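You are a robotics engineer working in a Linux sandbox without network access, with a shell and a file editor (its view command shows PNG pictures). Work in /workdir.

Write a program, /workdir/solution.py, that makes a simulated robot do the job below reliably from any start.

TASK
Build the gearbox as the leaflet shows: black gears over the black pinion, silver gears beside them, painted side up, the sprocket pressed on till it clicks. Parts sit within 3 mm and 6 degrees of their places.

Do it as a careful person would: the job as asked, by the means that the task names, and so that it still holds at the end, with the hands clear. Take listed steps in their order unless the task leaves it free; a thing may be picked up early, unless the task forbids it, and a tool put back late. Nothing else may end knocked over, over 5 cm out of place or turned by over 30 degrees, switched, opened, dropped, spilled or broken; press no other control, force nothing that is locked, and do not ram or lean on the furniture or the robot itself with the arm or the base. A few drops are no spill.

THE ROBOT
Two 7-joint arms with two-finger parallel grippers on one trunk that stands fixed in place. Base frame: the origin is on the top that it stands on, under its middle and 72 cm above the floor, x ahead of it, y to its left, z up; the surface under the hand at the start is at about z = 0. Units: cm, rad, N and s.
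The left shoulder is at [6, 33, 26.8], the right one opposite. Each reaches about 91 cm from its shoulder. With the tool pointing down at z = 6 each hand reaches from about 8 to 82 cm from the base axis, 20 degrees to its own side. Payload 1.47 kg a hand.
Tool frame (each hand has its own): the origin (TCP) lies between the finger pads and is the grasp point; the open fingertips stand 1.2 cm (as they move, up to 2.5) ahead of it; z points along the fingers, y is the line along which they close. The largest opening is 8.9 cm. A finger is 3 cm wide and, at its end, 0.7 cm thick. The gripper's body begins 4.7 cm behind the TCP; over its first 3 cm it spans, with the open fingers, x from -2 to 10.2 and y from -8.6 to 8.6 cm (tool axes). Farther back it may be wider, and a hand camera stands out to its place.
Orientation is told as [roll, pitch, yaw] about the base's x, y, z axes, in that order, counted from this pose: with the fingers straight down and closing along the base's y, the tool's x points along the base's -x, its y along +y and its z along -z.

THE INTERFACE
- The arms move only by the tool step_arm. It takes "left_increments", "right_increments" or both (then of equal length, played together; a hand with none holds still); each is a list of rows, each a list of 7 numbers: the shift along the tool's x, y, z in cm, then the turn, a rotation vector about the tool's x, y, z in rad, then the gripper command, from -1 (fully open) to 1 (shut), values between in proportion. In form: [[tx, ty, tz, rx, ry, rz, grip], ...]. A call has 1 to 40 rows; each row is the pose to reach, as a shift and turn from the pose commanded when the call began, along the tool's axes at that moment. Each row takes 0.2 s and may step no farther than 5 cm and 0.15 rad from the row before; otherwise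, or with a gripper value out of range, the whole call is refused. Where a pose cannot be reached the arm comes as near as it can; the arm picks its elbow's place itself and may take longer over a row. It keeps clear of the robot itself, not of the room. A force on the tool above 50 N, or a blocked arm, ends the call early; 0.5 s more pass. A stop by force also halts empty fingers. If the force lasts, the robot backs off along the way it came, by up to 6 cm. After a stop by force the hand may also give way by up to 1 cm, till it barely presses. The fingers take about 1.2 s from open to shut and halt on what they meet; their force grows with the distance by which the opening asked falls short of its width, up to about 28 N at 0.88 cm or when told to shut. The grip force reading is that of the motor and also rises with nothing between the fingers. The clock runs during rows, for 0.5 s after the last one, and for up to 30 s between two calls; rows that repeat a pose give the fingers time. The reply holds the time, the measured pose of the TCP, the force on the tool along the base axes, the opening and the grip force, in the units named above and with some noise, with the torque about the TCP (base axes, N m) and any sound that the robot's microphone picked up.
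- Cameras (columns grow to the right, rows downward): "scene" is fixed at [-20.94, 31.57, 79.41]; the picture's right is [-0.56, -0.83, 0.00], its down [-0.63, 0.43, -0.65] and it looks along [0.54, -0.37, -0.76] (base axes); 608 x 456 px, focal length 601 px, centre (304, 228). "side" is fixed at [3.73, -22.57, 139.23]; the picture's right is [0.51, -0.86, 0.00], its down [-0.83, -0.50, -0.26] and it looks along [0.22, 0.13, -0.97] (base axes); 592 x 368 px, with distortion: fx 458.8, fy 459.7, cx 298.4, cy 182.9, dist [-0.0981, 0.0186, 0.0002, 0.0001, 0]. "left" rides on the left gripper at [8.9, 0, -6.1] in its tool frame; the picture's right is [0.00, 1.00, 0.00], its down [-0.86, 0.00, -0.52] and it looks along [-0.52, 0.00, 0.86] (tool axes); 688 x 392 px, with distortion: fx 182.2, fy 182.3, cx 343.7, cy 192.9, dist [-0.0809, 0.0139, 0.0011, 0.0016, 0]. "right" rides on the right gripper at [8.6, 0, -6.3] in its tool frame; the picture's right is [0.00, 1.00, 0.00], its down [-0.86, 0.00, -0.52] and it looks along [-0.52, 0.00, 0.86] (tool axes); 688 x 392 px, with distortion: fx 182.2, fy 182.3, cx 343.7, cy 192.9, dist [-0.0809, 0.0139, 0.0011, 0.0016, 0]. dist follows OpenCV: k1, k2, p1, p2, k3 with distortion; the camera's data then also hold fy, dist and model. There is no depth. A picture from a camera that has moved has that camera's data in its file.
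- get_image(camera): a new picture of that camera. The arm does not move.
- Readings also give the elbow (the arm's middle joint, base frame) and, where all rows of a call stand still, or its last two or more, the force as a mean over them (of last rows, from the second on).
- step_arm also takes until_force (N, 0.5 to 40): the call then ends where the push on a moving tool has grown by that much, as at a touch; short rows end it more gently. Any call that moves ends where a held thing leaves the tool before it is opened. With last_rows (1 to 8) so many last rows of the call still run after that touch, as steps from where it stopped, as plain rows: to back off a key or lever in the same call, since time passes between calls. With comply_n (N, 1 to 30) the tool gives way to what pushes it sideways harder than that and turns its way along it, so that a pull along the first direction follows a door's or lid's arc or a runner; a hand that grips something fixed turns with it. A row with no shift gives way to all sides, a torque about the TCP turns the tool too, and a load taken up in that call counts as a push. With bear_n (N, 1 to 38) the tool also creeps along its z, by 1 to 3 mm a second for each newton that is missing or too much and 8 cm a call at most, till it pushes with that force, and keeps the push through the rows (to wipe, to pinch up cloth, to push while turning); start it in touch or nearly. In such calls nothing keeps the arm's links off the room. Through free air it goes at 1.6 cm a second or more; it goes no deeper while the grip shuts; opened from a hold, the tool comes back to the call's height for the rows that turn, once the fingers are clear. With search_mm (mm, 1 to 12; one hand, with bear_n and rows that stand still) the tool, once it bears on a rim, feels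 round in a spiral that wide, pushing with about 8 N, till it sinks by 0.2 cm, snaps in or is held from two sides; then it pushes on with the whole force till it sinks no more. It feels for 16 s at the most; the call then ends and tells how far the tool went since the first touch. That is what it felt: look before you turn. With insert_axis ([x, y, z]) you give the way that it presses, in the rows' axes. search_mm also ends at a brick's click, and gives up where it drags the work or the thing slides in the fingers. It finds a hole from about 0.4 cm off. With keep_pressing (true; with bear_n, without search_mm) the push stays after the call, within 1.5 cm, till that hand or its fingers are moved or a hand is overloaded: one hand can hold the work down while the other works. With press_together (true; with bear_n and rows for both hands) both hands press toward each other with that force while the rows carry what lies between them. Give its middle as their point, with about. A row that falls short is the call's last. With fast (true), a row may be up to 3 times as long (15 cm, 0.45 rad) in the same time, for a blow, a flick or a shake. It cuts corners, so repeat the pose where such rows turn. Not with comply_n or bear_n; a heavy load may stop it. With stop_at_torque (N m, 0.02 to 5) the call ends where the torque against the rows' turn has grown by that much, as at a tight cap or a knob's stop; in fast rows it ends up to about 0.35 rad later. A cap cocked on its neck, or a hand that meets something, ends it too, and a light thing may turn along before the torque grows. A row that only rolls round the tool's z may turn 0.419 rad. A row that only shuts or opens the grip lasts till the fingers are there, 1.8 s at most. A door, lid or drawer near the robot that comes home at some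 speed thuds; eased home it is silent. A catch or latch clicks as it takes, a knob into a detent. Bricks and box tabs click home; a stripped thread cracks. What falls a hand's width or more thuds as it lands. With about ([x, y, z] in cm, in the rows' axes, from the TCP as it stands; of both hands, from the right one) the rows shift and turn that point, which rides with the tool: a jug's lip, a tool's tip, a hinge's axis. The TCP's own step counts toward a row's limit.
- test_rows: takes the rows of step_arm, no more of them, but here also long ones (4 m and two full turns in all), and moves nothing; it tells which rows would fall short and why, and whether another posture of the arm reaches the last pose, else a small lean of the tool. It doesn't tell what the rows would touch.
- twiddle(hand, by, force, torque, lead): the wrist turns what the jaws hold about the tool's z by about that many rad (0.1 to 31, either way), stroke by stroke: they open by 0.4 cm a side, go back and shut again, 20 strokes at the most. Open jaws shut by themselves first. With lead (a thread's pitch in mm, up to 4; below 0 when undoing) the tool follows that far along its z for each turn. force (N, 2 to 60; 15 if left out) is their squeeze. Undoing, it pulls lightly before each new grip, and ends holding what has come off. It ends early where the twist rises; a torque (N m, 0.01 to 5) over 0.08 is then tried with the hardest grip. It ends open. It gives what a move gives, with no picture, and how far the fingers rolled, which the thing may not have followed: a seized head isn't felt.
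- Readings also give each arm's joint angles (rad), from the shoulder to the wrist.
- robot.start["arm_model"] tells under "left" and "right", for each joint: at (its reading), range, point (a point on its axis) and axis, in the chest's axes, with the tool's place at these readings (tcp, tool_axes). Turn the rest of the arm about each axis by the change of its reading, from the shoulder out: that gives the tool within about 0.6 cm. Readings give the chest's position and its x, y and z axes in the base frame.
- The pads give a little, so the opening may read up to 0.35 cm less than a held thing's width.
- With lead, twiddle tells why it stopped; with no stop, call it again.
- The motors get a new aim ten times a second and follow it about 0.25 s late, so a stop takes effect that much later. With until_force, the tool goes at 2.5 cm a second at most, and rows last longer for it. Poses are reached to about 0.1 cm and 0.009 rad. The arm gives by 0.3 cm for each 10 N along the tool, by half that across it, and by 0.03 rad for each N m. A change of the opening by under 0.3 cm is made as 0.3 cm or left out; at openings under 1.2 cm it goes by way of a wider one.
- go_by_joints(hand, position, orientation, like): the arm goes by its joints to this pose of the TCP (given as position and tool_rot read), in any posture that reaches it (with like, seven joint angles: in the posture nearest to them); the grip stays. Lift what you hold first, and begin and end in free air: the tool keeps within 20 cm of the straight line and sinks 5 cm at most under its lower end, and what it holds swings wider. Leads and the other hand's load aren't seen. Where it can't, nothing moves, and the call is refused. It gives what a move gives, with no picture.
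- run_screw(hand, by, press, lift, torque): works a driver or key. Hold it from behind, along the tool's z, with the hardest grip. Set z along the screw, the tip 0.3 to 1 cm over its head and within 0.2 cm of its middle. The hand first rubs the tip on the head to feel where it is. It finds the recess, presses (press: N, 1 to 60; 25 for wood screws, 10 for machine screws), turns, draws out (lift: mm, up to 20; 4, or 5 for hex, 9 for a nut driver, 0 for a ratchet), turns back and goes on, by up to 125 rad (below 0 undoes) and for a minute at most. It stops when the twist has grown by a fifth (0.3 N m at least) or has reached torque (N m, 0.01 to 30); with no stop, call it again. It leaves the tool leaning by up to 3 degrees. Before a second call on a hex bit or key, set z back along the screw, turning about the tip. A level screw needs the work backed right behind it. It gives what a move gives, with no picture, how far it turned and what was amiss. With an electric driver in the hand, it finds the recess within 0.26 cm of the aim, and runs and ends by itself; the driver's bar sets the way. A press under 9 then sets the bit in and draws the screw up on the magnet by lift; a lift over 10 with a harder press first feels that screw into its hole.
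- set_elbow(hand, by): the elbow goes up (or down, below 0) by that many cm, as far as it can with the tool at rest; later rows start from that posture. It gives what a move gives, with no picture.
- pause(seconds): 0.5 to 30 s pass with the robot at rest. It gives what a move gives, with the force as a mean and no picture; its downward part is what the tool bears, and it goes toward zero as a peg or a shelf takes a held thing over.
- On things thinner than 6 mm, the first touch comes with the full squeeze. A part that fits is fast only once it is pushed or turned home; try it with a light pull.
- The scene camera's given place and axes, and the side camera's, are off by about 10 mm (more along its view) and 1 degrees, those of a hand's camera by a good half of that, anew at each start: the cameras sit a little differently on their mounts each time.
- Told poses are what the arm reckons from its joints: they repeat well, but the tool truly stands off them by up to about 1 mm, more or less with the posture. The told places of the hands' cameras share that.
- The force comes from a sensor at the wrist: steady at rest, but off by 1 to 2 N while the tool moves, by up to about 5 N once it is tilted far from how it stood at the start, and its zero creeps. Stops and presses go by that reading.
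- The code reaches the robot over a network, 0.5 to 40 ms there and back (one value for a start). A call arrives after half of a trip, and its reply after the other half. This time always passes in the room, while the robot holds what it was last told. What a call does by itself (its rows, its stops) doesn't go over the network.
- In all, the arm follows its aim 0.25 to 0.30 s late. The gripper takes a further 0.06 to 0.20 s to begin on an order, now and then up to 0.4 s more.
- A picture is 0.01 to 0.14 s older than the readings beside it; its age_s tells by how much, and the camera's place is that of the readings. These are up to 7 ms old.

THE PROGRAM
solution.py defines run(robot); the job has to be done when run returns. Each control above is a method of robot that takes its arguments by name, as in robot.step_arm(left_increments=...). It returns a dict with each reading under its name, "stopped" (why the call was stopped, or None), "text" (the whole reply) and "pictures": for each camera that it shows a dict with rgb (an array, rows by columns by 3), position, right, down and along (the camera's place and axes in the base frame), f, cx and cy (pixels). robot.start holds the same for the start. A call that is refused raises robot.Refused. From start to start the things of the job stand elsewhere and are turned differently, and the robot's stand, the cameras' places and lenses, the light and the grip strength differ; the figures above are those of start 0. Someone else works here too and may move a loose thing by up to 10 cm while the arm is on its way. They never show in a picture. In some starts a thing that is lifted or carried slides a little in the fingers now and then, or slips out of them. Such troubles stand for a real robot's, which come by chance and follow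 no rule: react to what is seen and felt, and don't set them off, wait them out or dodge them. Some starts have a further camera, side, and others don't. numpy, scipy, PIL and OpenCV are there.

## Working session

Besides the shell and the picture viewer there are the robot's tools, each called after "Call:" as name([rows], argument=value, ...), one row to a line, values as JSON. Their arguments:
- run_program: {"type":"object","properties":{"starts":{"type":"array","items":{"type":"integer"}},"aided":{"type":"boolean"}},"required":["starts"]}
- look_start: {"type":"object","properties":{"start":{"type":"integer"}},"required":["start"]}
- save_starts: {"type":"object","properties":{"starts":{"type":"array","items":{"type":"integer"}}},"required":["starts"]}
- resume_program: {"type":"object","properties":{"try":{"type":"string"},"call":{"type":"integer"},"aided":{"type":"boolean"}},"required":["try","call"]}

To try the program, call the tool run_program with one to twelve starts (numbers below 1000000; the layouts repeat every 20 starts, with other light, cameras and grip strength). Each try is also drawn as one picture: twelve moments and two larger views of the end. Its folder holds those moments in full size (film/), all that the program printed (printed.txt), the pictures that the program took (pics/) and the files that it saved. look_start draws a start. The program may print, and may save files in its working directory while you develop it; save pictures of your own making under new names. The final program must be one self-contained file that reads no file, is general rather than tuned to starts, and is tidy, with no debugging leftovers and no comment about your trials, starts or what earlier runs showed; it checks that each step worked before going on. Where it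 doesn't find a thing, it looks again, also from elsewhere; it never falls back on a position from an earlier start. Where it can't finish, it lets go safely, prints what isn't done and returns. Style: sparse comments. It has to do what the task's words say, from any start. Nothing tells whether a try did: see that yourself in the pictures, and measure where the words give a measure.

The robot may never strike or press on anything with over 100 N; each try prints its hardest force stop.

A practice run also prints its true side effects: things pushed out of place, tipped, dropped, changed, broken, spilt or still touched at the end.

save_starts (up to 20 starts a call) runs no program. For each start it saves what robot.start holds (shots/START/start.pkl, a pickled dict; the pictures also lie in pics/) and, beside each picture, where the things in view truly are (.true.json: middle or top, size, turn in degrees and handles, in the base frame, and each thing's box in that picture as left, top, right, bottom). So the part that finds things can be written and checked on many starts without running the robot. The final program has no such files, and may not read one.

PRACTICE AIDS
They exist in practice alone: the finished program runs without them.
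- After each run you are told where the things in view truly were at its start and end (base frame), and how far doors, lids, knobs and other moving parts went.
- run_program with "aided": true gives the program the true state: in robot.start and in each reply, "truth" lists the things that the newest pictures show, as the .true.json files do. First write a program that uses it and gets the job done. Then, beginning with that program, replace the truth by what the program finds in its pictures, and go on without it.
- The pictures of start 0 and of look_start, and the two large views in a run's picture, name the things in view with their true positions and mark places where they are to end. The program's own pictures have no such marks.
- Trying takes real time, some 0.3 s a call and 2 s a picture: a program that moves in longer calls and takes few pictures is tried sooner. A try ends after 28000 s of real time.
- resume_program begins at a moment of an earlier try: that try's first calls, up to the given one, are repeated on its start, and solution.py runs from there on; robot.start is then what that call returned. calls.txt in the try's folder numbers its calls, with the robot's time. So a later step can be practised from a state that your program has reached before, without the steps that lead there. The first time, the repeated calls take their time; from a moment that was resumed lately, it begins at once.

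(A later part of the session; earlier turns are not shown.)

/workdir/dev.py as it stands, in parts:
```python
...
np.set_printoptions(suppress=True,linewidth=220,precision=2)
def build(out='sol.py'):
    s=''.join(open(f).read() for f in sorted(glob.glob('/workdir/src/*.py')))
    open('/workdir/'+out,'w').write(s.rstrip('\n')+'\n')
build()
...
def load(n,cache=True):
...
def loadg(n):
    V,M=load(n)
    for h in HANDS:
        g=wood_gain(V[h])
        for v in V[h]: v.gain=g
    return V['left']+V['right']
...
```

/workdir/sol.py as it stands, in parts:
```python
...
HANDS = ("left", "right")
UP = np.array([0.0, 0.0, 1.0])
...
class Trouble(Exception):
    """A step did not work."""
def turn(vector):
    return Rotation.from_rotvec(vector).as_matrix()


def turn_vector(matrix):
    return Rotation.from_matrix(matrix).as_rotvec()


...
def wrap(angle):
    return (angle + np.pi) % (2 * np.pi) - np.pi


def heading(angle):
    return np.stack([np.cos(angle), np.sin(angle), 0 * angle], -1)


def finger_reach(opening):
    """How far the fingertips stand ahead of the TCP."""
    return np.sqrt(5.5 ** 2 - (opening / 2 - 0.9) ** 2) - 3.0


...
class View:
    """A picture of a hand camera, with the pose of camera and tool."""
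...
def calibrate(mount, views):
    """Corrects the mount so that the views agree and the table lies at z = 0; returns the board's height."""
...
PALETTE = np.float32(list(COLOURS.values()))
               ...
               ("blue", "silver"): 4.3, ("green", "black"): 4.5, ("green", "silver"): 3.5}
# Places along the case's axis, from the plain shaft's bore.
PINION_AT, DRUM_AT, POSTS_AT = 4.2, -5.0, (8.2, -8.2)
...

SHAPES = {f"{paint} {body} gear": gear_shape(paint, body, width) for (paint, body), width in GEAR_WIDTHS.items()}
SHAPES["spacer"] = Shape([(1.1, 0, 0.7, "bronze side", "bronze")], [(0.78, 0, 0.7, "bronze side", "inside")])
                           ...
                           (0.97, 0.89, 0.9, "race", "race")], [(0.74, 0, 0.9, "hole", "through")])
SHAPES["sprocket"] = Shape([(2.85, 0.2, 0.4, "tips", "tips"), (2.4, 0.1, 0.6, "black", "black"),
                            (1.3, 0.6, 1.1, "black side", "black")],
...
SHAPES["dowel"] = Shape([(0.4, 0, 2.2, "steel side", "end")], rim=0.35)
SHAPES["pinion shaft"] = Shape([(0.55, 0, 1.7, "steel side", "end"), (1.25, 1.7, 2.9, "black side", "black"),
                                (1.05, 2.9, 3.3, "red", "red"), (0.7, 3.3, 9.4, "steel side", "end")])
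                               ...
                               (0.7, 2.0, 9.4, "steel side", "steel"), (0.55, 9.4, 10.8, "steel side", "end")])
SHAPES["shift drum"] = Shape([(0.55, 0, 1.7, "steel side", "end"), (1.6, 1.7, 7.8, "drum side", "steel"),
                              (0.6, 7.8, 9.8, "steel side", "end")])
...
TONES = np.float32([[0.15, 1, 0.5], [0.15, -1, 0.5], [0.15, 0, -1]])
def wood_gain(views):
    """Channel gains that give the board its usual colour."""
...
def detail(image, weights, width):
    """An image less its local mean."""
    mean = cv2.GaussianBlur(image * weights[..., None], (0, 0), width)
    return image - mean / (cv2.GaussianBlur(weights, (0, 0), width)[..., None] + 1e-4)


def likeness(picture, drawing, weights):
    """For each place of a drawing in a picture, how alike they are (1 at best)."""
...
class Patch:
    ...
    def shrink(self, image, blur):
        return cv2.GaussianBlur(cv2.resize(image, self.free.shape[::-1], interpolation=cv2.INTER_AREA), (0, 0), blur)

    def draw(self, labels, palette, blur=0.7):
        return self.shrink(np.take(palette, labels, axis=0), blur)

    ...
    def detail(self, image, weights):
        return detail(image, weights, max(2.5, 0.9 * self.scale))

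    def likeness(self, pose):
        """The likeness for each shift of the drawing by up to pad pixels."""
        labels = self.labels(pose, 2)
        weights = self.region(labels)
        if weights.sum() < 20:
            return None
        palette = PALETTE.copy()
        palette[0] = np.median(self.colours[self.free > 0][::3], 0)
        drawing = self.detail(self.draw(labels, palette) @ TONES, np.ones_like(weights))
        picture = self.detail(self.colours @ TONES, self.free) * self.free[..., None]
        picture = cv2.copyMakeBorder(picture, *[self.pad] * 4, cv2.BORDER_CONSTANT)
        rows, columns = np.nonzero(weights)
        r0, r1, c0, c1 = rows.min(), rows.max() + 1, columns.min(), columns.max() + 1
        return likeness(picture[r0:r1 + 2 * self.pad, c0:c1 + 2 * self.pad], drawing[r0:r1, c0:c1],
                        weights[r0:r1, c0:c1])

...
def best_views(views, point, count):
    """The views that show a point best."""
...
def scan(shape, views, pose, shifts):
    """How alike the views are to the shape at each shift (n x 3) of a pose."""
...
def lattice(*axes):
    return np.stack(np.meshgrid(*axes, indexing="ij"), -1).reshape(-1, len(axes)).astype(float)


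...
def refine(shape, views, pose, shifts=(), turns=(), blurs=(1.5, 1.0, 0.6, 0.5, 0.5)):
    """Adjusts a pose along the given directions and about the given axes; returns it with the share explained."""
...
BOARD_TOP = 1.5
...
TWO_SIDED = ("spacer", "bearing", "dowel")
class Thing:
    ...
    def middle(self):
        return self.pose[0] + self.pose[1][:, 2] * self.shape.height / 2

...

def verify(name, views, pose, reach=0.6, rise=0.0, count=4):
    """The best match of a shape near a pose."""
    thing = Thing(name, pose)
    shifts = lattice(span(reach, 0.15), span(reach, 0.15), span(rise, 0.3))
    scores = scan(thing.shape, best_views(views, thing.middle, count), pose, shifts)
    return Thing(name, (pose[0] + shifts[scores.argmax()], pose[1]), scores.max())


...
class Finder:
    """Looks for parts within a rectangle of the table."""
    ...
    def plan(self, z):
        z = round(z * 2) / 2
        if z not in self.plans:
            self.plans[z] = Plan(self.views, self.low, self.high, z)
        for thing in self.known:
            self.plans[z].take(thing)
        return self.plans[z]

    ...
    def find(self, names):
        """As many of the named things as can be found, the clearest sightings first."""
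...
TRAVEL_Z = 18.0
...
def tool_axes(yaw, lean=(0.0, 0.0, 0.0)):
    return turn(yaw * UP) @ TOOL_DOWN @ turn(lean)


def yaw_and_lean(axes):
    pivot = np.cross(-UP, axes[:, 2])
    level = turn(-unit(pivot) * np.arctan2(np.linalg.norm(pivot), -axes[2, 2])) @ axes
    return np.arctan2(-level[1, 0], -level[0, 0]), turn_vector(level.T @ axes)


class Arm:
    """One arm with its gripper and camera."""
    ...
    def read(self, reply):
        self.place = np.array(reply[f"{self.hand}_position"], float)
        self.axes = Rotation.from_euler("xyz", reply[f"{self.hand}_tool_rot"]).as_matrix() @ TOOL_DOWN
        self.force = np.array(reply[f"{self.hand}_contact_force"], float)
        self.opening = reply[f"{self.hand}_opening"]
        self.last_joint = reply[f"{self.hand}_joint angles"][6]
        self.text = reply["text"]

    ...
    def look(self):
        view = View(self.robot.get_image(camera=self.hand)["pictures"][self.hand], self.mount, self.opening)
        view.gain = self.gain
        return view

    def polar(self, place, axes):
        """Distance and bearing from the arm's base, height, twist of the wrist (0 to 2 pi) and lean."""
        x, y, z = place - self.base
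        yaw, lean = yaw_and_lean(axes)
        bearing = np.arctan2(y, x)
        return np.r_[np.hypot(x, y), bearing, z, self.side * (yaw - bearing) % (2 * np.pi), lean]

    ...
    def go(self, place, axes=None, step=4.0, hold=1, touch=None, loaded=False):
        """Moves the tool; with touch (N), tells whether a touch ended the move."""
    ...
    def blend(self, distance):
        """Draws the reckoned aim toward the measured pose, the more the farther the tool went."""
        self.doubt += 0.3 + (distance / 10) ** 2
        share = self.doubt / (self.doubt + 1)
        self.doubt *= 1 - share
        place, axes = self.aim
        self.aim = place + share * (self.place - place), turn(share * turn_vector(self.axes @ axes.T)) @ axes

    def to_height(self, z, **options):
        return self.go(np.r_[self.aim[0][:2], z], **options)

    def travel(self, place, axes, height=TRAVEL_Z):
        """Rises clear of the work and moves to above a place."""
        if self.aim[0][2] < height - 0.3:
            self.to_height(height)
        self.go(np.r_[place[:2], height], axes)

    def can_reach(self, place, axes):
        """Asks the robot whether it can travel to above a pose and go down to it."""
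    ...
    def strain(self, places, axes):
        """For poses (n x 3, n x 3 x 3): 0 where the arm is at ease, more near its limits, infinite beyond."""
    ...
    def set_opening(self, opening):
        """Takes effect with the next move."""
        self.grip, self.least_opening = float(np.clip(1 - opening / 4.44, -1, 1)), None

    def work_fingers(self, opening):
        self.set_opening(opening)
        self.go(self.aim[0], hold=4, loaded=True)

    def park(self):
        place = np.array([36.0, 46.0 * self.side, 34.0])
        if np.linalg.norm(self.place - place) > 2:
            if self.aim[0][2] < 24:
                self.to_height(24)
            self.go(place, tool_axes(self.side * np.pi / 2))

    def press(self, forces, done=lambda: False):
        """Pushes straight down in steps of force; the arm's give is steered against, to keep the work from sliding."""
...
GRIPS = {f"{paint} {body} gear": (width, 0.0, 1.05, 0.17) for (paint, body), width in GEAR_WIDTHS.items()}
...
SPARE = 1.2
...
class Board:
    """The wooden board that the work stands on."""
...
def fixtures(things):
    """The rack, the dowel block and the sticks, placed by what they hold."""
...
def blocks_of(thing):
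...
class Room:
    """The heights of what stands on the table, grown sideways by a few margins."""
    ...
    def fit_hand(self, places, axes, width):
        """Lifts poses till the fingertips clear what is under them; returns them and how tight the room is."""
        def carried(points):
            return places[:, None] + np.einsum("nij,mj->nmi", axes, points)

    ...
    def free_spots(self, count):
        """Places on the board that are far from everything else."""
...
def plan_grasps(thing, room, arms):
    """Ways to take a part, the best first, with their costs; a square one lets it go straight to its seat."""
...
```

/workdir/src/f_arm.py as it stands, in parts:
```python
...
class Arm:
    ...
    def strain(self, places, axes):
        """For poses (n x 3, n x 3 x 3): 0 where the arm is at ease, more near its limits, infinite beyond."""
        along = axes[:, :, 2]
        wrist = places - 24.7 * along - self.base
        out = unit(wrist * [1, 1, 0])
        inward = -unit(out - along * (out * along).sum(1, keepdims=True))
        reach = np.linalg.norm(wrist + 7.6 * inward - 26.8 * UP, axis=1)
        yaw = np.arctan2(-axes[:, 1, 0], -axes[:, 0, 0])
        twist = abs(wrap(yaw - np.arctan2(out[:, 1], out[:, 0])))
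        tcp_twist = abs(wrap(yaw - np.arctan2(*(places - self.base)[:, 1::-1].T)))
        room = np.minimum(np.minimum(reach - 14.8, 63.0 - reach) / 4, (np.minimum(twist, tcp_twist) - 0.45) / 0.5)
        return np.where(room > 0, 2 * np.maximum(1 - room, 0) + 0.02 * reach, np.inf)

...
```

```bash
cd /workdir && cat > src/h_job.py <<'EOF'


# ---------------------------------------------------------------- the job

# In the leaflet's order: the part, its place along the case's axis, and the height of its foot in the case.
STEPS = [("pinion shaft", PINION_AT, 1.0), ("plain shaft", 0.0, 1.0), ("red silver gear", 0.0, 3.0),
         *[(f"{paint} {body} gear", along, foot) for paint, foot in (("yellow", 4.4), ("blue", 5.8), ("green", 7.2))
           for body, along in (("black", PINION_AT), ("silver", 0.0))],
         ("spacer", PINION_AT, 8.6), ("spacer", 0.0, 8.6), *[("dowel", along, 8.4) for along in POSTS_AT],
         ("shift drum", DRUM_AT, 1.0), ("bridge", 0.0, 9.4), ("bearing", PINION_AT, 9.7), ("bearing", 0.0, 9.7),
         ("sprocket", 0.0, 10.6)]
SHAFTS = ("pinion shaft", "plain shaft", "shift drum")
# Where the right hand looks from (x, y, yaw in degrees); the left hand mirrors it.
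SURVEY = [(25, -18, 0), (23, -43, -90), (42, -40, -90), (30, -28, -90), (42, -16, -90), (26, -4, -90), (40, 8, -90),
          (44, -4, -180), (22, -12, -180), (44, -28, -180), (31, -44, -180)]
TABLE = ((8.0, -58.0), (60.0, 58.0))
PROBES = [np.zeros(3)] + [radius * heading(angle) for radius, count in ((0.14, 6), (0.28, 10))
                          for angle in np.arange(count) * 2 * np.pi / count]


class Job:
    def __init__(self, robot):
        self.arms = [Arm(robot, hand) for hand in HANDS]
        self.arm = self.held = self.case = self.board = None
        self.loose, self.built, self.fixtures, self.views = [], [], [], []
        self.last_seen = {}

    def use(self, arm):
        for other in self.arms:
            if other is not arm:
                other.park()
        self.arm = arm

    # ------------------------------------------------------------ looking

    def sweep(self, arm, shift=0.0):
        self.use(arm)
        arm.set_opening(8.8)
        views = []
        for x, y, yaw in SURVEY[::-1] if arm.last_joint > 0 else SURVEY:
            arm.travel(np.array([x + shift, -arm.side * (y + shift)]), tool_axes(-arm.side * np.radians(yaw)))
            views.append(arm.look())
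        return views

    def survey(self):
        """Calibrates both cameras and finds the board and all that is on and round it."""
        for arm in self.arms:
            views = self.sweep(arm)
            calibrate(arm.mount, views)
            arm.gain = wood_gain(views)
            for view in views:
                view.gain = arm.gain
            self.views += views
        finder = Finder(self.views, *TABLE)
        self.board = Board(finder.plan(BOARD_TOP))
        self.loose = finder.find(["case"] + [name for name, _, _ in STEPS])
        if not any(thing.name == "case" for thing in self.loose):
            raise Trouble("the case is not found")
        self.fixtures = fixtures(self.loose)
        self.case = next(thing for thing in self.loose if thing.name == "case")
        self.loose.remove(self.case)

    def seated(self, name, along, foot):
        place, axes = self.case.pose
        return Thing(name, (place + axes @ [along, 0, foot], axes))

    def known(self):
        return [self.case] + self.loose + [self.seated(*step) for step in self.built]

    def room(self, without=None):
        return Room(self.board, self.fixtures + [b for t in self.known() if t is not without for b in blocks_of(t)])

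    def look_round(self, spot):
        """Pictures of a spot from three sides."""
        axes = np.array([tool_axes(yaw) for yaw in np.arange(12) * np.pi / 6])
        places = np.r_[spot[:2], TRAVEL_Z] - 3 * axes[:, :, 0]
        places[:, 0] = np.minimum(places[:, 0], self.board.middle[0] + 13 - 6 * np.maximum(axes[:, 0, 0], 0))
        arm = min(self.arms, key=lambda arm: np.sort(np.minimum(arm.strain(places, axes), 9))[:8].sum())
        self.use(arm)
        arm.set_opening(8.8)
        usable = sorted((i for i in np.flatnonzero(np.isfinite(arm.strain(places, axes)))),
                        key=lambda i: arm.polar(places[i], axes[i])[3])
        views = []
        for choice in np.array_split(usable[::-1] if arm.last_joint > 0 else usable, 3):
            for i in np.roll(choice, -(len(choice) // 2)):
                if arm.can_reach(places[i], axes[i]):
                    arm.travel(places[i], axes[i])
                    views.append(arm.look())
                    break
        return views

    def search(self, name):
        """Looks for a part round where it was last, then all over the table."""
        if name in self.last_seen:
            spot = self.last_seen[name][:2]
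            views = self.look_round(spot)
            found = Finder(views, spot - 15, spot + 15, self.known()).find([name])
            if found:
                self.loose += found
                return
        self.views = [view for arm in self.arms for view in self.sweep(arm, np.random.uniform(-2, 2))]
        self.loose = []
        self.loose = Finder(self.views, *TABLE, self.known()).find([step[0] for step in STEPS[len(self.built):]])
        if not any(thing.name == name for thing in self.loose):
            raise Trouble("it is not found")

    def locate_case(self, view):
        lugs = verify("lugs", [view], self.case.pose, 0.6, anywhere=True)
        pose, explained = refine(lugs.shape, [view], lugs.pose, np.eye(3), [UP])
        note("case", pose[0], turn_vector(pose[1])[2] - np.pi / 2, lugs.score, explained)
        if explained < 0.3:
            raise Trouble("the case is not where it was")
        self.case.pose = pose

    # ------------------------------------------------------------ handling

    def choose(self, name):
        """The part of this name that is easiest to take, and how."""
        options = [(cost + np.random.uniform(0, 2 * self.setbacks), thing, grasp)
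                   for thing in self.loose if thing.name == name
                   for cost, grasp in plan_grasps(thing, self.room(thing), self.arms)]
        for cost, thing, grasp in sorted(options, key=lambda option: option[0] + 0.6 * (option[2].arm is not self.arm))[:40]:
            if name == "bridge" and not np.isfinite(grasp.arm.strain(
                    self.case.pose[0][None] + 14 * UP, (self.case.pose[1] @ thing.pose[1].T @ grasp.axes)[None])[0]):
                continue
            self.use(grasp.arm)
            if grasp.arm.can_reach(grasp.place, grasp.axes):
                note("grasp", name, thing.middle, np.degrees(thing.tilt), grasp.arm.hand, cost, grasp.place,
                     grasp.arm.polar(grasp.place, grasp.axes), grasp.square)
                return thing, grasp
        self.forget(options[0][1] if options else next(thing for thing in self.loose if thing.name == name))
        raise Trouble("no way to take it is found")

    def forget(self, thing):
        self.loose.remove(thing)
        self.last_seen[thing.name] = thing.middle

    def pick(self, thing, grasp):
        arm, width = grasp.arm, GRIPS[thing.name][0]
        self.forget(thing)
        arm.set_opening(width + SPARE)
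        arm.travel(grasp.place, grasp.axes)
        if arm.to_height(max(grasp.place[2] + 2.0, thing.points[:, 2].max() + 3.6), step=2.0, touch=10):
            raise Trouble("the hand met something on its way down")
        arm.blend(10)
        view = arm.look()
        seen = verify(thing.name, [view], thing.pose, 0.9)
        if seen.score < min(0.6 * thing.score, 0.45):
            raise Trouble(f"it is no longer where it was {seen.score:.2f}")
        pose, explained = refine(thing.shape, [view], seen.pose, np.eye(3)[:2], [UP] * (thing.name == "bridge"))
        shift = pose[0] - thing.pose[0]
        note("last look", shift, seen.score, explained)
        axes = pose[1] @ thing.pose[1].T @ grasp.axes
        arm.go(arm.aim[0] + shift, axes)
        if arm.go(grasp.place + shift, step=0.4, touch=5):
            if arm.place[2] > grasp.place[2] + 0.3:
                raise Trouble("the fingers met something beside it")
            arm.to_height(arm.place[2] + 0.15)
        arm.work_fingers(0.0)
        note("grip", arm.opening, arm.force, arm.place - grasp.place - shift)
        if not -0.35 < arm.opening - width < 0.25:
            raise Trouble("the fingers did not close on it as they should")
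        arm.least_opening = arm.opening - 0.35
        foot, frame = (pose[0] - arm.place) @ arm.axes, arm.axes.T @ pose[1]
        foot[1] -= (foot + frame[:, 2] * GRIPS[thing.name][3])[1]
        self.held = Thing(thing.name, (foot, frame))
        arm.to_height(arm.aim[0][2] + 2.4, step=0.6, loaded=True)

    def carried(self, place, axes):
        """The held part, were the tool at this pose."""
        return Thing(self.held.name, (place + axes @ self.held.pose[0], axes @ self.held.pose[1]))

    def carrying_height(self, axes):
        return max(TRAVEL_Z, 15.0 - self.carried(np.zeros(3), axes).points[:, 2].min())

    def release(self, spare=SPARE):
        arm = self.arm
        self.last_seen[self.held.name] = self.carried(arm.place, arm.axes).middle
        self.held = None
        arm.work_fingers(arm.opening + spare)
        arm.to_height(arm.aim[0][2] + 2.0, step=0.7, loaded=True)

    def set_down(self):
        """Lays the held part on a free spot of the board, as level as the room allows."""
        arm, room, axis = self.arm, self.room(), self.held.pose[1][:, 2]
        spots, merit = room.free_spots(40)
        options = lattice(range(len(spots)), np.arange(8) * np.pi / 4, np.radians([0, 10, -10, 18, -18, 26, -26, 35, 44]))
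        which = np.int32(options[:, 0])
        axes = np.array([tool_axes(yaw, (0, lean, 0)) for _, yaw, lean in options])
        points = np.einsum("nij,mj->nmi", axes, self.held.points[::4])
        wanted = spots[which] - np.c_[points.mean(1)[:, :2], points[..., 2].min(1)]
        places, cost = room.fit_hand(wanted, axes, arm.opening)
        rise = (axes @ axis)[:, 2]
        tilt = np.arccos(np.clip(abs(rise) if self.held.name in TWO_SIDED else rise, -1, 1))
        cost += (arm.strain(places, axes) - 2 * merit[which] + 8 * tilt + 6 * (places - wanted)[:, 2]
                 + 3 * abs(options[:, 2]) + 0.03 * np.linalg.norm(places - arm.place, axis=1))
        arm.to_height(self.carrying_height(arm.axes))
        best = next((i for i in np.argsort(cost)[:30] if arm.can_reach(places[i], axes[i])), None)
        if best is None:
            raise Trouble("no place to lay it down is found")
        note("set down", places[best], np.degrees(options[best, 1:]), np.degrees(tilt[best]), cost[best])
        arm.travel(places[best], axes[best], max(self.carrying_height(axes[best]), arm.aim[0][2]))
        arm.to_height(places[best, 2] + 2.0, step=2.0, touch=6) or arm.to_height(places[best, 2] - 0.6, step=0.3, touch=3)
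        self.release()

    def measure_held(self, view):
        """Corrects the held part's pose in the hand by a picture."""
        thing, (x, y, z) = self.carried(view.tcp, view.tool_axes), view.tool_axes.T
        pose, explained = refine(thing.shape, [view], thing.pose, [x, y])
        free, _ = refine(thing.shape, [view], pose, [x, y, z], [y])
        note("held", self.held.pose[0], "fit", (pose[0] - thing.pose[0]) @ view.tool_axes, explained, "free",
             (free[0] - thing.pose[0]) @ view.tool_axes, np.degrees(turn_vector(free[1] @ thing.pose[1].T) @ y))
        if abs(pose[0] - thing.pose[0]).max() > 0.25 and thing.name != "dowel":
            self.held.pose = (pose[0] - view.tcp) @ view.tool_axes, view.tool_axes.T @ pose[1]

    def tool_for(self, along, foot):
        """The tool's pose that holds the part upright with its foot at a place in the case."""
        place, frame = self.case.pose
        if self.held.name == "bridge":
            axes = frame @ self.held.pose[1].T
        else:
            axes = min((frame @ tool_axes(yaw) for yaw in (0, np.pi)),
                       key=lambda axes: abs(self.arm.polar(place, axes)[3] - 2.4))
            axis = axes @ self.held.pose[1][:, 2]
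            axes = turn(np.cross(axis, UP)) @ axes
        return place + frame @ [along, 0, foot] - axes @ self.held.pose[0], axes

    def foot_height(self):
        return self.carried(self.arm.place, self.arm.axes).pose[0][2] - self.case.pose[0][2]

    def bring(self, along, mouth):
        """Carries the part to just over its seat, measuring the case and the part on the way."""
        arm = self.arm
        place, axes = self.tool_for(along, mouth + 1.2)
        height = max(self.carrying_height(axes), place[2])
        arm.travel(place, axes, height)
        if height > place[2] + 3:
            self.locate_case(arm.look())
            place, axes = self.tool_for(along, mouth + 1.2)
            arm.go(np.r_[place[:2], height], axes)
            if arm.go(place, step=2.0, touch=8):
                raise Trouble("it met something over its seat")
            arm.blend(10)
        view = arm.look()
        self.locate_case(view)
        self.measure_held(view)
        arm.go(*self.tool_for(along, mouth + 0.5), step=1.0)

    def thread(self, along, goal, enough, force):
        """Lowers the part toward the goal till it is below enough; where it is stopped, tries round about."""
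        arm = self.arm
        for probe in PROBES:
            place, axes = self.tool_for(along, goal)
            arm.go(np.r_[(place + probe)[:2], arm.aim[0][2]], axes, step=0.5)
            before = arm.place - place
            touched = arm.go(place + probe, step=0.2, touch=force)
            note("thread", probe[:2], before[:2], (arm.place - place)[:2], self.foot_height(), touched, arm.force)
            if not touched or self.foot_height() < enough:
                return
            arm.to_height(arm.place[2] + 0.35, step=0.5)
        raise Trouble("it does not go into its seat")

    def push_home(self, along, top, spread):
        """Presses on a part's top with the fingertips till it is at this height in the case."""
        arm, (place, frame) = self.arm, self.case.pose
        place = place + frame @ [along, 0, top + finger_reach(spread)]
        arm.go(place + 2.2 * UP, step=1.0)
        arm.work_fingers(spread)
        arm.go(place + 1.6 * UP, step=1.0)
        arm.go(place - 0.3 * UP, step=0.12, touch=2)
        first = arm.place[2] - place[2]
        arm.press([8, 16, 24, 30, 35, 39])
        note("pressed", first, arm.place - place, arm.force)

    def seat(self, name, along, home):
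        arm, shaft_top = self.arm, 10.4 if along else 11.8
        if name in SHAFTS:
            self.bring(along, 2.7)
            self.thread(along, home - 0.3, home + 0.3, 7)
            self.release()
        elif name == "dowel":
            self.bring(along, 9.4)
            self.thread(along, 8.8, 9.35, 2)
            arm.press([4, 7, 8])
            arm.to_height(arm.place[2] - 0.3, step=0.3, loaded=True)
            self.release()
            self.push_home(along, home + 2.2, 0.0)
        elif name == "bearing":
            self.bring(along, shaft_top)
            self.thread(along, home + 0.1, 10.25 if along else 10.8, 4)
            self.release()
            self.push_home(along, home + 0.9, 2.0)
        elif name == "sprocket":
            self.bring(along, shaft_top)
            self.thread(along, home, 11.2, 3)
            arm.press([6, 12, 18, 24, 30, 34, 38, 41, 41], lambda: "snap" in arm.text or "click" in arm.text)
            note("sprocket", self.foot_height())
            self.release()
        else:
            self.bring(along, 11.8 if name == "bridge" else shaft_top)
            palm_clear = 12.3 - 4.7 - self.held.pose[0][2]
            goal = max(home - 0.2, palm_clear)
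            self.thread(along, goal, max(goal, home) + 0.3, 7)
            self.release()

    def inspect(self, name, along, home):
        """Looks at a seat from the side; returns how far the part stands above its place."""
        arm, thing = self.arm, self.seated(name, along, home)
        aside = self.case.pose[1][:, 1] * np.sign(self.case.pose[1][0, 1])
        arm.set_opening(8.8)
        arm.to_height(TRAVEL_Z + 1)
        arm.go(np.r_[(thing.pose[0] + 6 * aside)[:2], TRAVEL_Z + 1])
        view = arm.look()
        self.locate_case(view)
        thing = self.seated(name, along, home)
        rises = np.arange(-1.0, 3.0, 0.05)
        scores = scan(thing.shape, [view], thing.pose, rises[:, None] * UP)
        note("inspect", rises[scores.argmax()], scores.max(), scores[20])
        return rises[scores.argmax()]

    def let_go(self):
        """Ends a failed attempt with an empty hand, clear of the work."""
        arm = self.arm
        if self.held and arm.opening < arm.least_opening:
            self.last_seen[self.held.name], self.held = arm.place, None
        if self.held:
            self.set_down()
        elif arm.grip > 0.99:
            arm.work_fingers(arm.opening + SPARE)
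        if arm.aim[0][2] < TRAVEL_Z:
            arm.to_height(TRAVEL_Z, step=2.0)

    def install(self, name, along, home):
        for self.setbacks in range(6):
            try:
                if not any(thing.name == name for thing in self.loose):
                    self.search(name)
                thing, grasp = self.choose(name)
                self.pick(thing, grasp)
                if not grasp.square:
                    self.set_down()
                    continue
                self.seat(name, along, home)
                self.inspect(name, along, home)
                self.built.append((name, along, home))
                return
            except Trouble as trouble:
                print(f"{name}: {trouble}")
                self.let_go()
        raise Trouble(f"the {name} could not be fitted")


def run(robot):
    job = Job(robot)
    try:
        job.survey()
        for step in STEPS:
            job.install(*step)
    except Trouble as trouble:
        print(f"Stopped: {trouble}. Not done:", ", ".join(step[0] for step in STEPS[len(job.built):]))
    for arm in job.arms:
        arm.park()
EOF
python3 - <<'EOF'
s=open('/workdir/src/e_find.py').read()
s=s.replace('def verify(name, views, pose, reach=0.6, rise=0.0, count=4):','def verify(name, views, pose, reach=0.6, rise=0.0, anywhere=False):')
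s=s.replace('best_views(views, thing.middle, count), pose','views if anywhere else best_views(views, thing.middle, 4), pose')
open('/workdir/src/e_find.py','w').write(s)
s=open('/workdir/src/d_match.py').read()
s=s.replace('''        palette = PALETTE.copy()
        palette[0] = np.median(self.colours[self.free > 0][::3], 0)
        drawing = self.detail(self.draw(labels, palette) @ TONES, np.ones_like(weights))
''','''        bare = self.shrink(np.float32(labels == 0), 0.7)
        around = self.free * (bare > 0.99) + 1e-3
        ground = self.colours - detail(self.colours, around, max(2.5, 1.2 * self.scale))
        drawing = self.draw(labels, PALETTE) + bare[..., None] * (ground - PALETTE[0])
        drawing = self.detail(drawing @ TONES, np.ones_like(weights))
''')
s=s.replace('[..., None] + 1e-4)\n\n\ndef likeness','[..., None] + 1e-6)\n\n\ndef likeness')
open('/workdir/src/d_match.py','w').write(s)
s=open('/workdir/dev.py').read()
s=s.replace('''def build(out='sol.py'):
    s=''.join(open(f).read() for f in sorted(glob.glob('/workdir/src/*.py')))
''','''def build(out='sol.py',hooks=True):
    s=''.join(open(f).read() for f in sorted(glob.glob('/workdir/src/*.py')))
    if hooks: s+=open('/workdir/hooks.py').read()
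''')
open('/workdir/dev.py','w').write(s)
EOF
cat > hooks.py <<'EOF'


# ======== development hooks (not part of the final program)
import pickle as _pk, traceback as _tb, time as _tm, inspect as _insp
_D = {'t': 0, 'log': [], 'lines': [], 'job': None, 'calls': 0}
def _fmt(a):
    if isinstance(a, (float, np.floating)): return f"{a:.2f}"
    if isinstance(a, np.ndarray): return '[' + ' '.join(f"{x:.2f}" for x in a.ravel()) + ']'
    return str(a)
def note(*a):
    _D['lines'].append(f"{_D['t']:.0f} v{len(_D['log'])-1} " + ' '.join(_fmt(x) for x in a))
_print = print
def print(*a):
    note('!!', *a); _print(f"{_D['t']:.0f}", *a)
class _Robot:
    def __init__(s, r): s._r = r; s.start = r.start; s.Refused = r.Refused
    def __getattr__(s, n):
        f = getattr(s._r, n)
        def g(**k):
            r = f(**k); _D['calls'] += 1
            _D['t'] = r.get('time_s', _D['t']); _D['truth'] = r.get('truth')
            if n == 'step_arm':
                ex = [l[:220] for l in r['text'].split('\n') if l.strip() and not l.startswith(('left', 'right', 'chest', 'time', 'stops so')) and 'force on the tool changed' not in l and l != 'stopped: None']
                if ex: note('text', ex)
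                for h in HANDS:
                    if h + '_increments' in k and r[h + '_elbow'][2] < 30: note('low elbow', h, r[h + '_elbow'], r[h + '_joint angles'])
            if n == 'test_rows' and 'every row is in reach' not in r['text']: note('test', r['text'][:260].replace('\n', ' '))
            return r
        return g
_look = Arm.look
def _look2(self):
    v = _look(self); j = _D['job']
    _D['log'].append(dict(view=v, hand=self.hand, by=_insp.stack()[1].function, t=_D['t'], truth=_D.get('truth'), step=len(j.built),
        held=j.held and (j.held.name, j.held.pose), case=j.case and j.case.pose, loose=[(t.name, t.pose, t.score) for t in j.loose], seen=dict(j.last_seen)))
    return v
Arm.look = _look2
_init = Job.__init__
def _init2(self, robot):
    _D['job'] = self; _init(self, robot)
Job.__init__ = _init2
_survey = Job.survey
def _survey2(self):
    t = _tm.time(); _survey(self)
    note('survey', round(_tm.time() - t), len(self.loose), [(t.name, t.middle.round(1).tolist(), round(np.degrees(t.tilt)), round(float(t.score), 2)) for t in self.loose if t.tilt > 0.01 or t.score < 0.55])
Job.survey = _survey2
_run = run
def run(robot):
    t = _tm.time()
    try: _run(_Robot(robot))
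    except Exception: _print(_tb.format_exc()); note(_tb.format_exc())
    for e in _D['log']:
        v = e['view']; d = dict(v.__dict__); d['rgb'] = cv2.imencode('.png', d['rgb'])[1]; d['free'] = cv2.imencode('.png', d['free'])[1]; e['view'] = d
    _pk.dump(_D['log'], open('views.pkl', 'wb'))
    open('notes.txt', 'w').write('\n'.join(_D['lines']) + '\n')
    _print('built', len(_D['job'].built), 'sim', _D['t'], 'real', round(_tm.time() - t), 'calls', _D['calls'], 'views', len(_D['log']))
EOF
cat >> dev.py <<'EOF'

def views(run):
    f=glob.glob(f'/workdir/runs/{run}*/views.pkl');assert len(f)==1,f
    L=pickle.load(open(f[0],'rb'))
    for e in L:
        v=View.__new__(View);v.__dict__.update(e['view']);v.rgb=cv2.imdecode(v.rgb,1);v.free=cv2.imdecode(v.free,0);e['view']=v
    return L
EOF
OMP_NUM_THREADS=1 python3 -c "
from dev import *
build('solution.py')
V=loadg(20);t=time.time()
F=Finder(V,(8,-56),(58,50));T=F.find(['case','sprocket','bridge','spacer','spacer','dowel','dowel','pinion shaft','plain shaft','shift drum','red silver gear'])
print([(t.name,round(t.score,2)) for t in T],time.time()-t)
class R: start=pickle.load(open('shots/0/start.pkl','rb'))
J=Job(R);J.board=Board(F.plan(1.5));J.fixtures=fixtures(T);J.case=[t for t in T if t.name=='case'][0];J.loose=[t for t in T if t.name!='case']
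for t in J.loose:
    t0=time.time();G=plan_grasps(t,J.room(t),J.arms)
    c,g=G[0];print(t.name,t.middle,len(G),round(c,2),g.arm.hand,g.place,np.degrees(yaw_and_lean(g.axes)[0]).round(),np.degrees(yaw_and_lean(g.axes)[1]),g.square,round(time.time()-t0,2))
"
```

```text
0 [('red silver gear', np.float32(0.88)), ('spacer', np.float32(0.87)), ('spacer', np.float32(0.81)), ('pinion shaft', np.float32(0.81)), ('plain shaft', np.float32(0.8)), ('bridge', np.float32(0.78)), ('dowel', np.float32(0.76)), ('dowel', np.float32(0.74)), ('shift drum', np.float32(0.73)), ('case', np.float32(0.67)), ('sprocket', np.float32(0.65))] 11.23195195198059
0 red silver gear [16.49 20.07  0.7 ] 637 1.63 right [16.49 20.07  2.33] -0.0 [0. 0. 0.] True 0.29
0 spacer [18.59 11.6   0.35] 378 3.77 right [18.59 11.6   2.64] -0.0 [0. 0. 0.] True 0.22
0 spacer [50.15 23.23  1.85] 1306 3.01 left [50.15 23.23  4.14] 90.0 [0. 0. 0.] True 0.22
0 pinion shaft [43.96  0.01  6.6 ] 1835 0.87 left [43.96  0.01 11.5 ] 75.0 [0. 0. 0.] True 0.23
0 plain shaft [43.94 -5.97  7.3 ] 1630 0.8 right [43.94 -5.97 11.8 ] 90.0 [0. 0. 0.] True 0.22
0 bridge [ 42.43 -30.96   2.61] 160 0.58 right [ 42.43 -30.96   4.21] 90.0 [0. 0. 0.] True 0.04
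0 dowel [ 23.98 -26.9    3.  ] 1181 1.8 left [ 23.98 -26.9    5.68] 60.0 [0. 0. 0.] True 0.28
0 dowel [ 24.01 -22.71   3.  ] 1143 1.72 left [ 24.01 -22.71   5.68] 60.0 [0. 0. 0.] True 0.33
0 shift drum [ 43.9  -12.47   6.8 ] 1409 0.73 right [ 43.9  -12.47  10.16] -120.0 [0. 0. 0.] True 0.33
0 sprocket [ 29.18 -42.22   2.05] 839 2.52 right [ 29.18 -42.22   4.75] -90.0 [0. 0. 0.] True 0.22
```

```bash
cd /workdir && python3 - <<'EOF'
s=open('src/f_arm.py').read()
s=s.replace('''        twist = abs(wrap(yaw - np.arctan2(out[:, 1], out[:, 0])))
        tcp_twist = abs(wrap(yaw - np.arctan2(*(places - self.base)[:, 1::-1].T)))
        room = np.minimum(np.minimum(reach - 14.8, 63.0 - reach) / 4, (np.minimum(twist, tcp_twist) - 0.45) / 0.5)
        return np.where(room > 0, 2 * np.maximum(1 - room, 0) + 0.02 * reach, np.inf)''','''        twists = [self.side * (yaw - np.arctan2(v[:, 1], v[:, 0])) % (2 * np.pi) for v in (wrist, places - self.base)]
        room = np.min([(reach - 14.8) / 4, (63.0 - reach) / 4] + [(2.7 - abs(t - np.pi)) / 0.5 for t in twists], 0)
        return np.where(room > 0, 2 * np.maximum(1 - room, 0) + 0.02 * reach + 0.3 * abs(twists[0] - 2.4), np.inf)''')
open('src/f_arm.py','w').write(s)
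EOF
python3 -c "
from dev import *
build('solution.py')"
```

```text
(no output)
```

Call:
run_program(starts=[0], aided=true)

```text
start 0: the program ran to its end; ended at 1214 s after 769 calls; force stops 0; side effects: none; picture: runs/022_start0/film.png
truly, at the start (base frame, cm): pinion shaft middle [44.0, 0.0, 6.6], turned -90.0 degrees; plain shaft middle [44.0, -6.0, 7.3], turned -90.0 degrees; red ringed silver gear middle [16.5, 20.1, 0.7], turned -167.0 degrees; yellow ringed silver gear middle [33.5, 10.5, 2.2], turned -90.0 degrees; yellow ringed black gear middle [27.6, 13.0, 2.2], turned 110.0 degrees; blue ringed silver gear middle [36.4, 18.4, 2.2], turned 47.0 degrees; blue ringed black gear middle [33.6, -34.7, 2.2], turned -85.0 degrees; green ringed silver gear middle [36.5, -24.2, 2.2], turned 25.0 degrees; green ringed black gear middle [45.4, 16.5, 2.2], turned -76.0 degrees; bronze spacer middle [50.2, 23.3, 1.9], turned -117.0 degrees; dowel pin middle [24.0, -22.8, 3.0], turned -90.0 degrees; ball bearing middle [49.1, -28.0, 2.0], turned 12.0 degrees; bronze spacer middle [18.6, 11.6, 0.4], turned 45.0 degrees; dowel pin middle [24.0, -27.0, 3.0], turned -90.0 degrees; ball bearing middle [20.3, -25.6, 1.4], turned 82.0 degrees; shift drum middle [44.0, -12.5, 6.8], turned -90.0 degrees
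truly, at the end (base frame, cm): pinion shaft middle [28.5, -2.8, 7.2], turned -90.0 degrees; plain shaft middle [28.5, -7.0, 7.9], turned -76.0 degrees; red ringed silver gear middle [28.5, -7.0, 5.2], turned 105.0 degrees; yellow ringed silver gear middle [28.5, -7.0, 6.6], turned 115.0 degrees; yellow ringed black gear middle [28.5, -2.8, 6.6], turned 57.0 degrees; blue ringed silver gear middle [28.4, -7.0, 8.0], turned 33.0 degrees; blue ringed black gear middle [28.5, -2.8, 8.0], turned -40.0 degrees; green ringed silver gear middle [28.4, -7.0, 9.4], turned 116.0 degrees; green ringed black gear middle [28.5, -2.9, 9.4], turned -76.0 degrees; ball bearing middle [28.5, -2.8, 11.7], turned 28.0 degrees; bronze spacer middle [28.4, -7.0, 10.5], turned 135.0 degrees; dowel pin middle [28.5, -15.2, 11.0], turned -58.0 degrees; ball bearing middle [29.0, 17.9, 2.0], turned 124.0 degrees; shift drum middle [28.5, -12.0, 7.4], turned -90.0 degrees; bearing plate middle [28.5, -7.0, 11.4], turned -90.0 degrees; drive sprocket middle [29.2, -42.3, 2.1], turned -77.0 degrees
242 yellow silver gear: it is no longer where it was 0.05
746 bearing: the right arm was stopped: stopped in row 8 (right hand): the held thing left the tool; the commanded pose is now the measured one
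879 bearing: it does not go into its seat
984 bearing: it does not go into its seat
1089 bearing: it does not go into its seat
1193 bearing: it does not go into its seat
1210 Stopped: the bearing could not be fitted. Not done: bearing, bearing, sprocket
built 15 sim 1213.6 real 1891 calls 769 views 97
```

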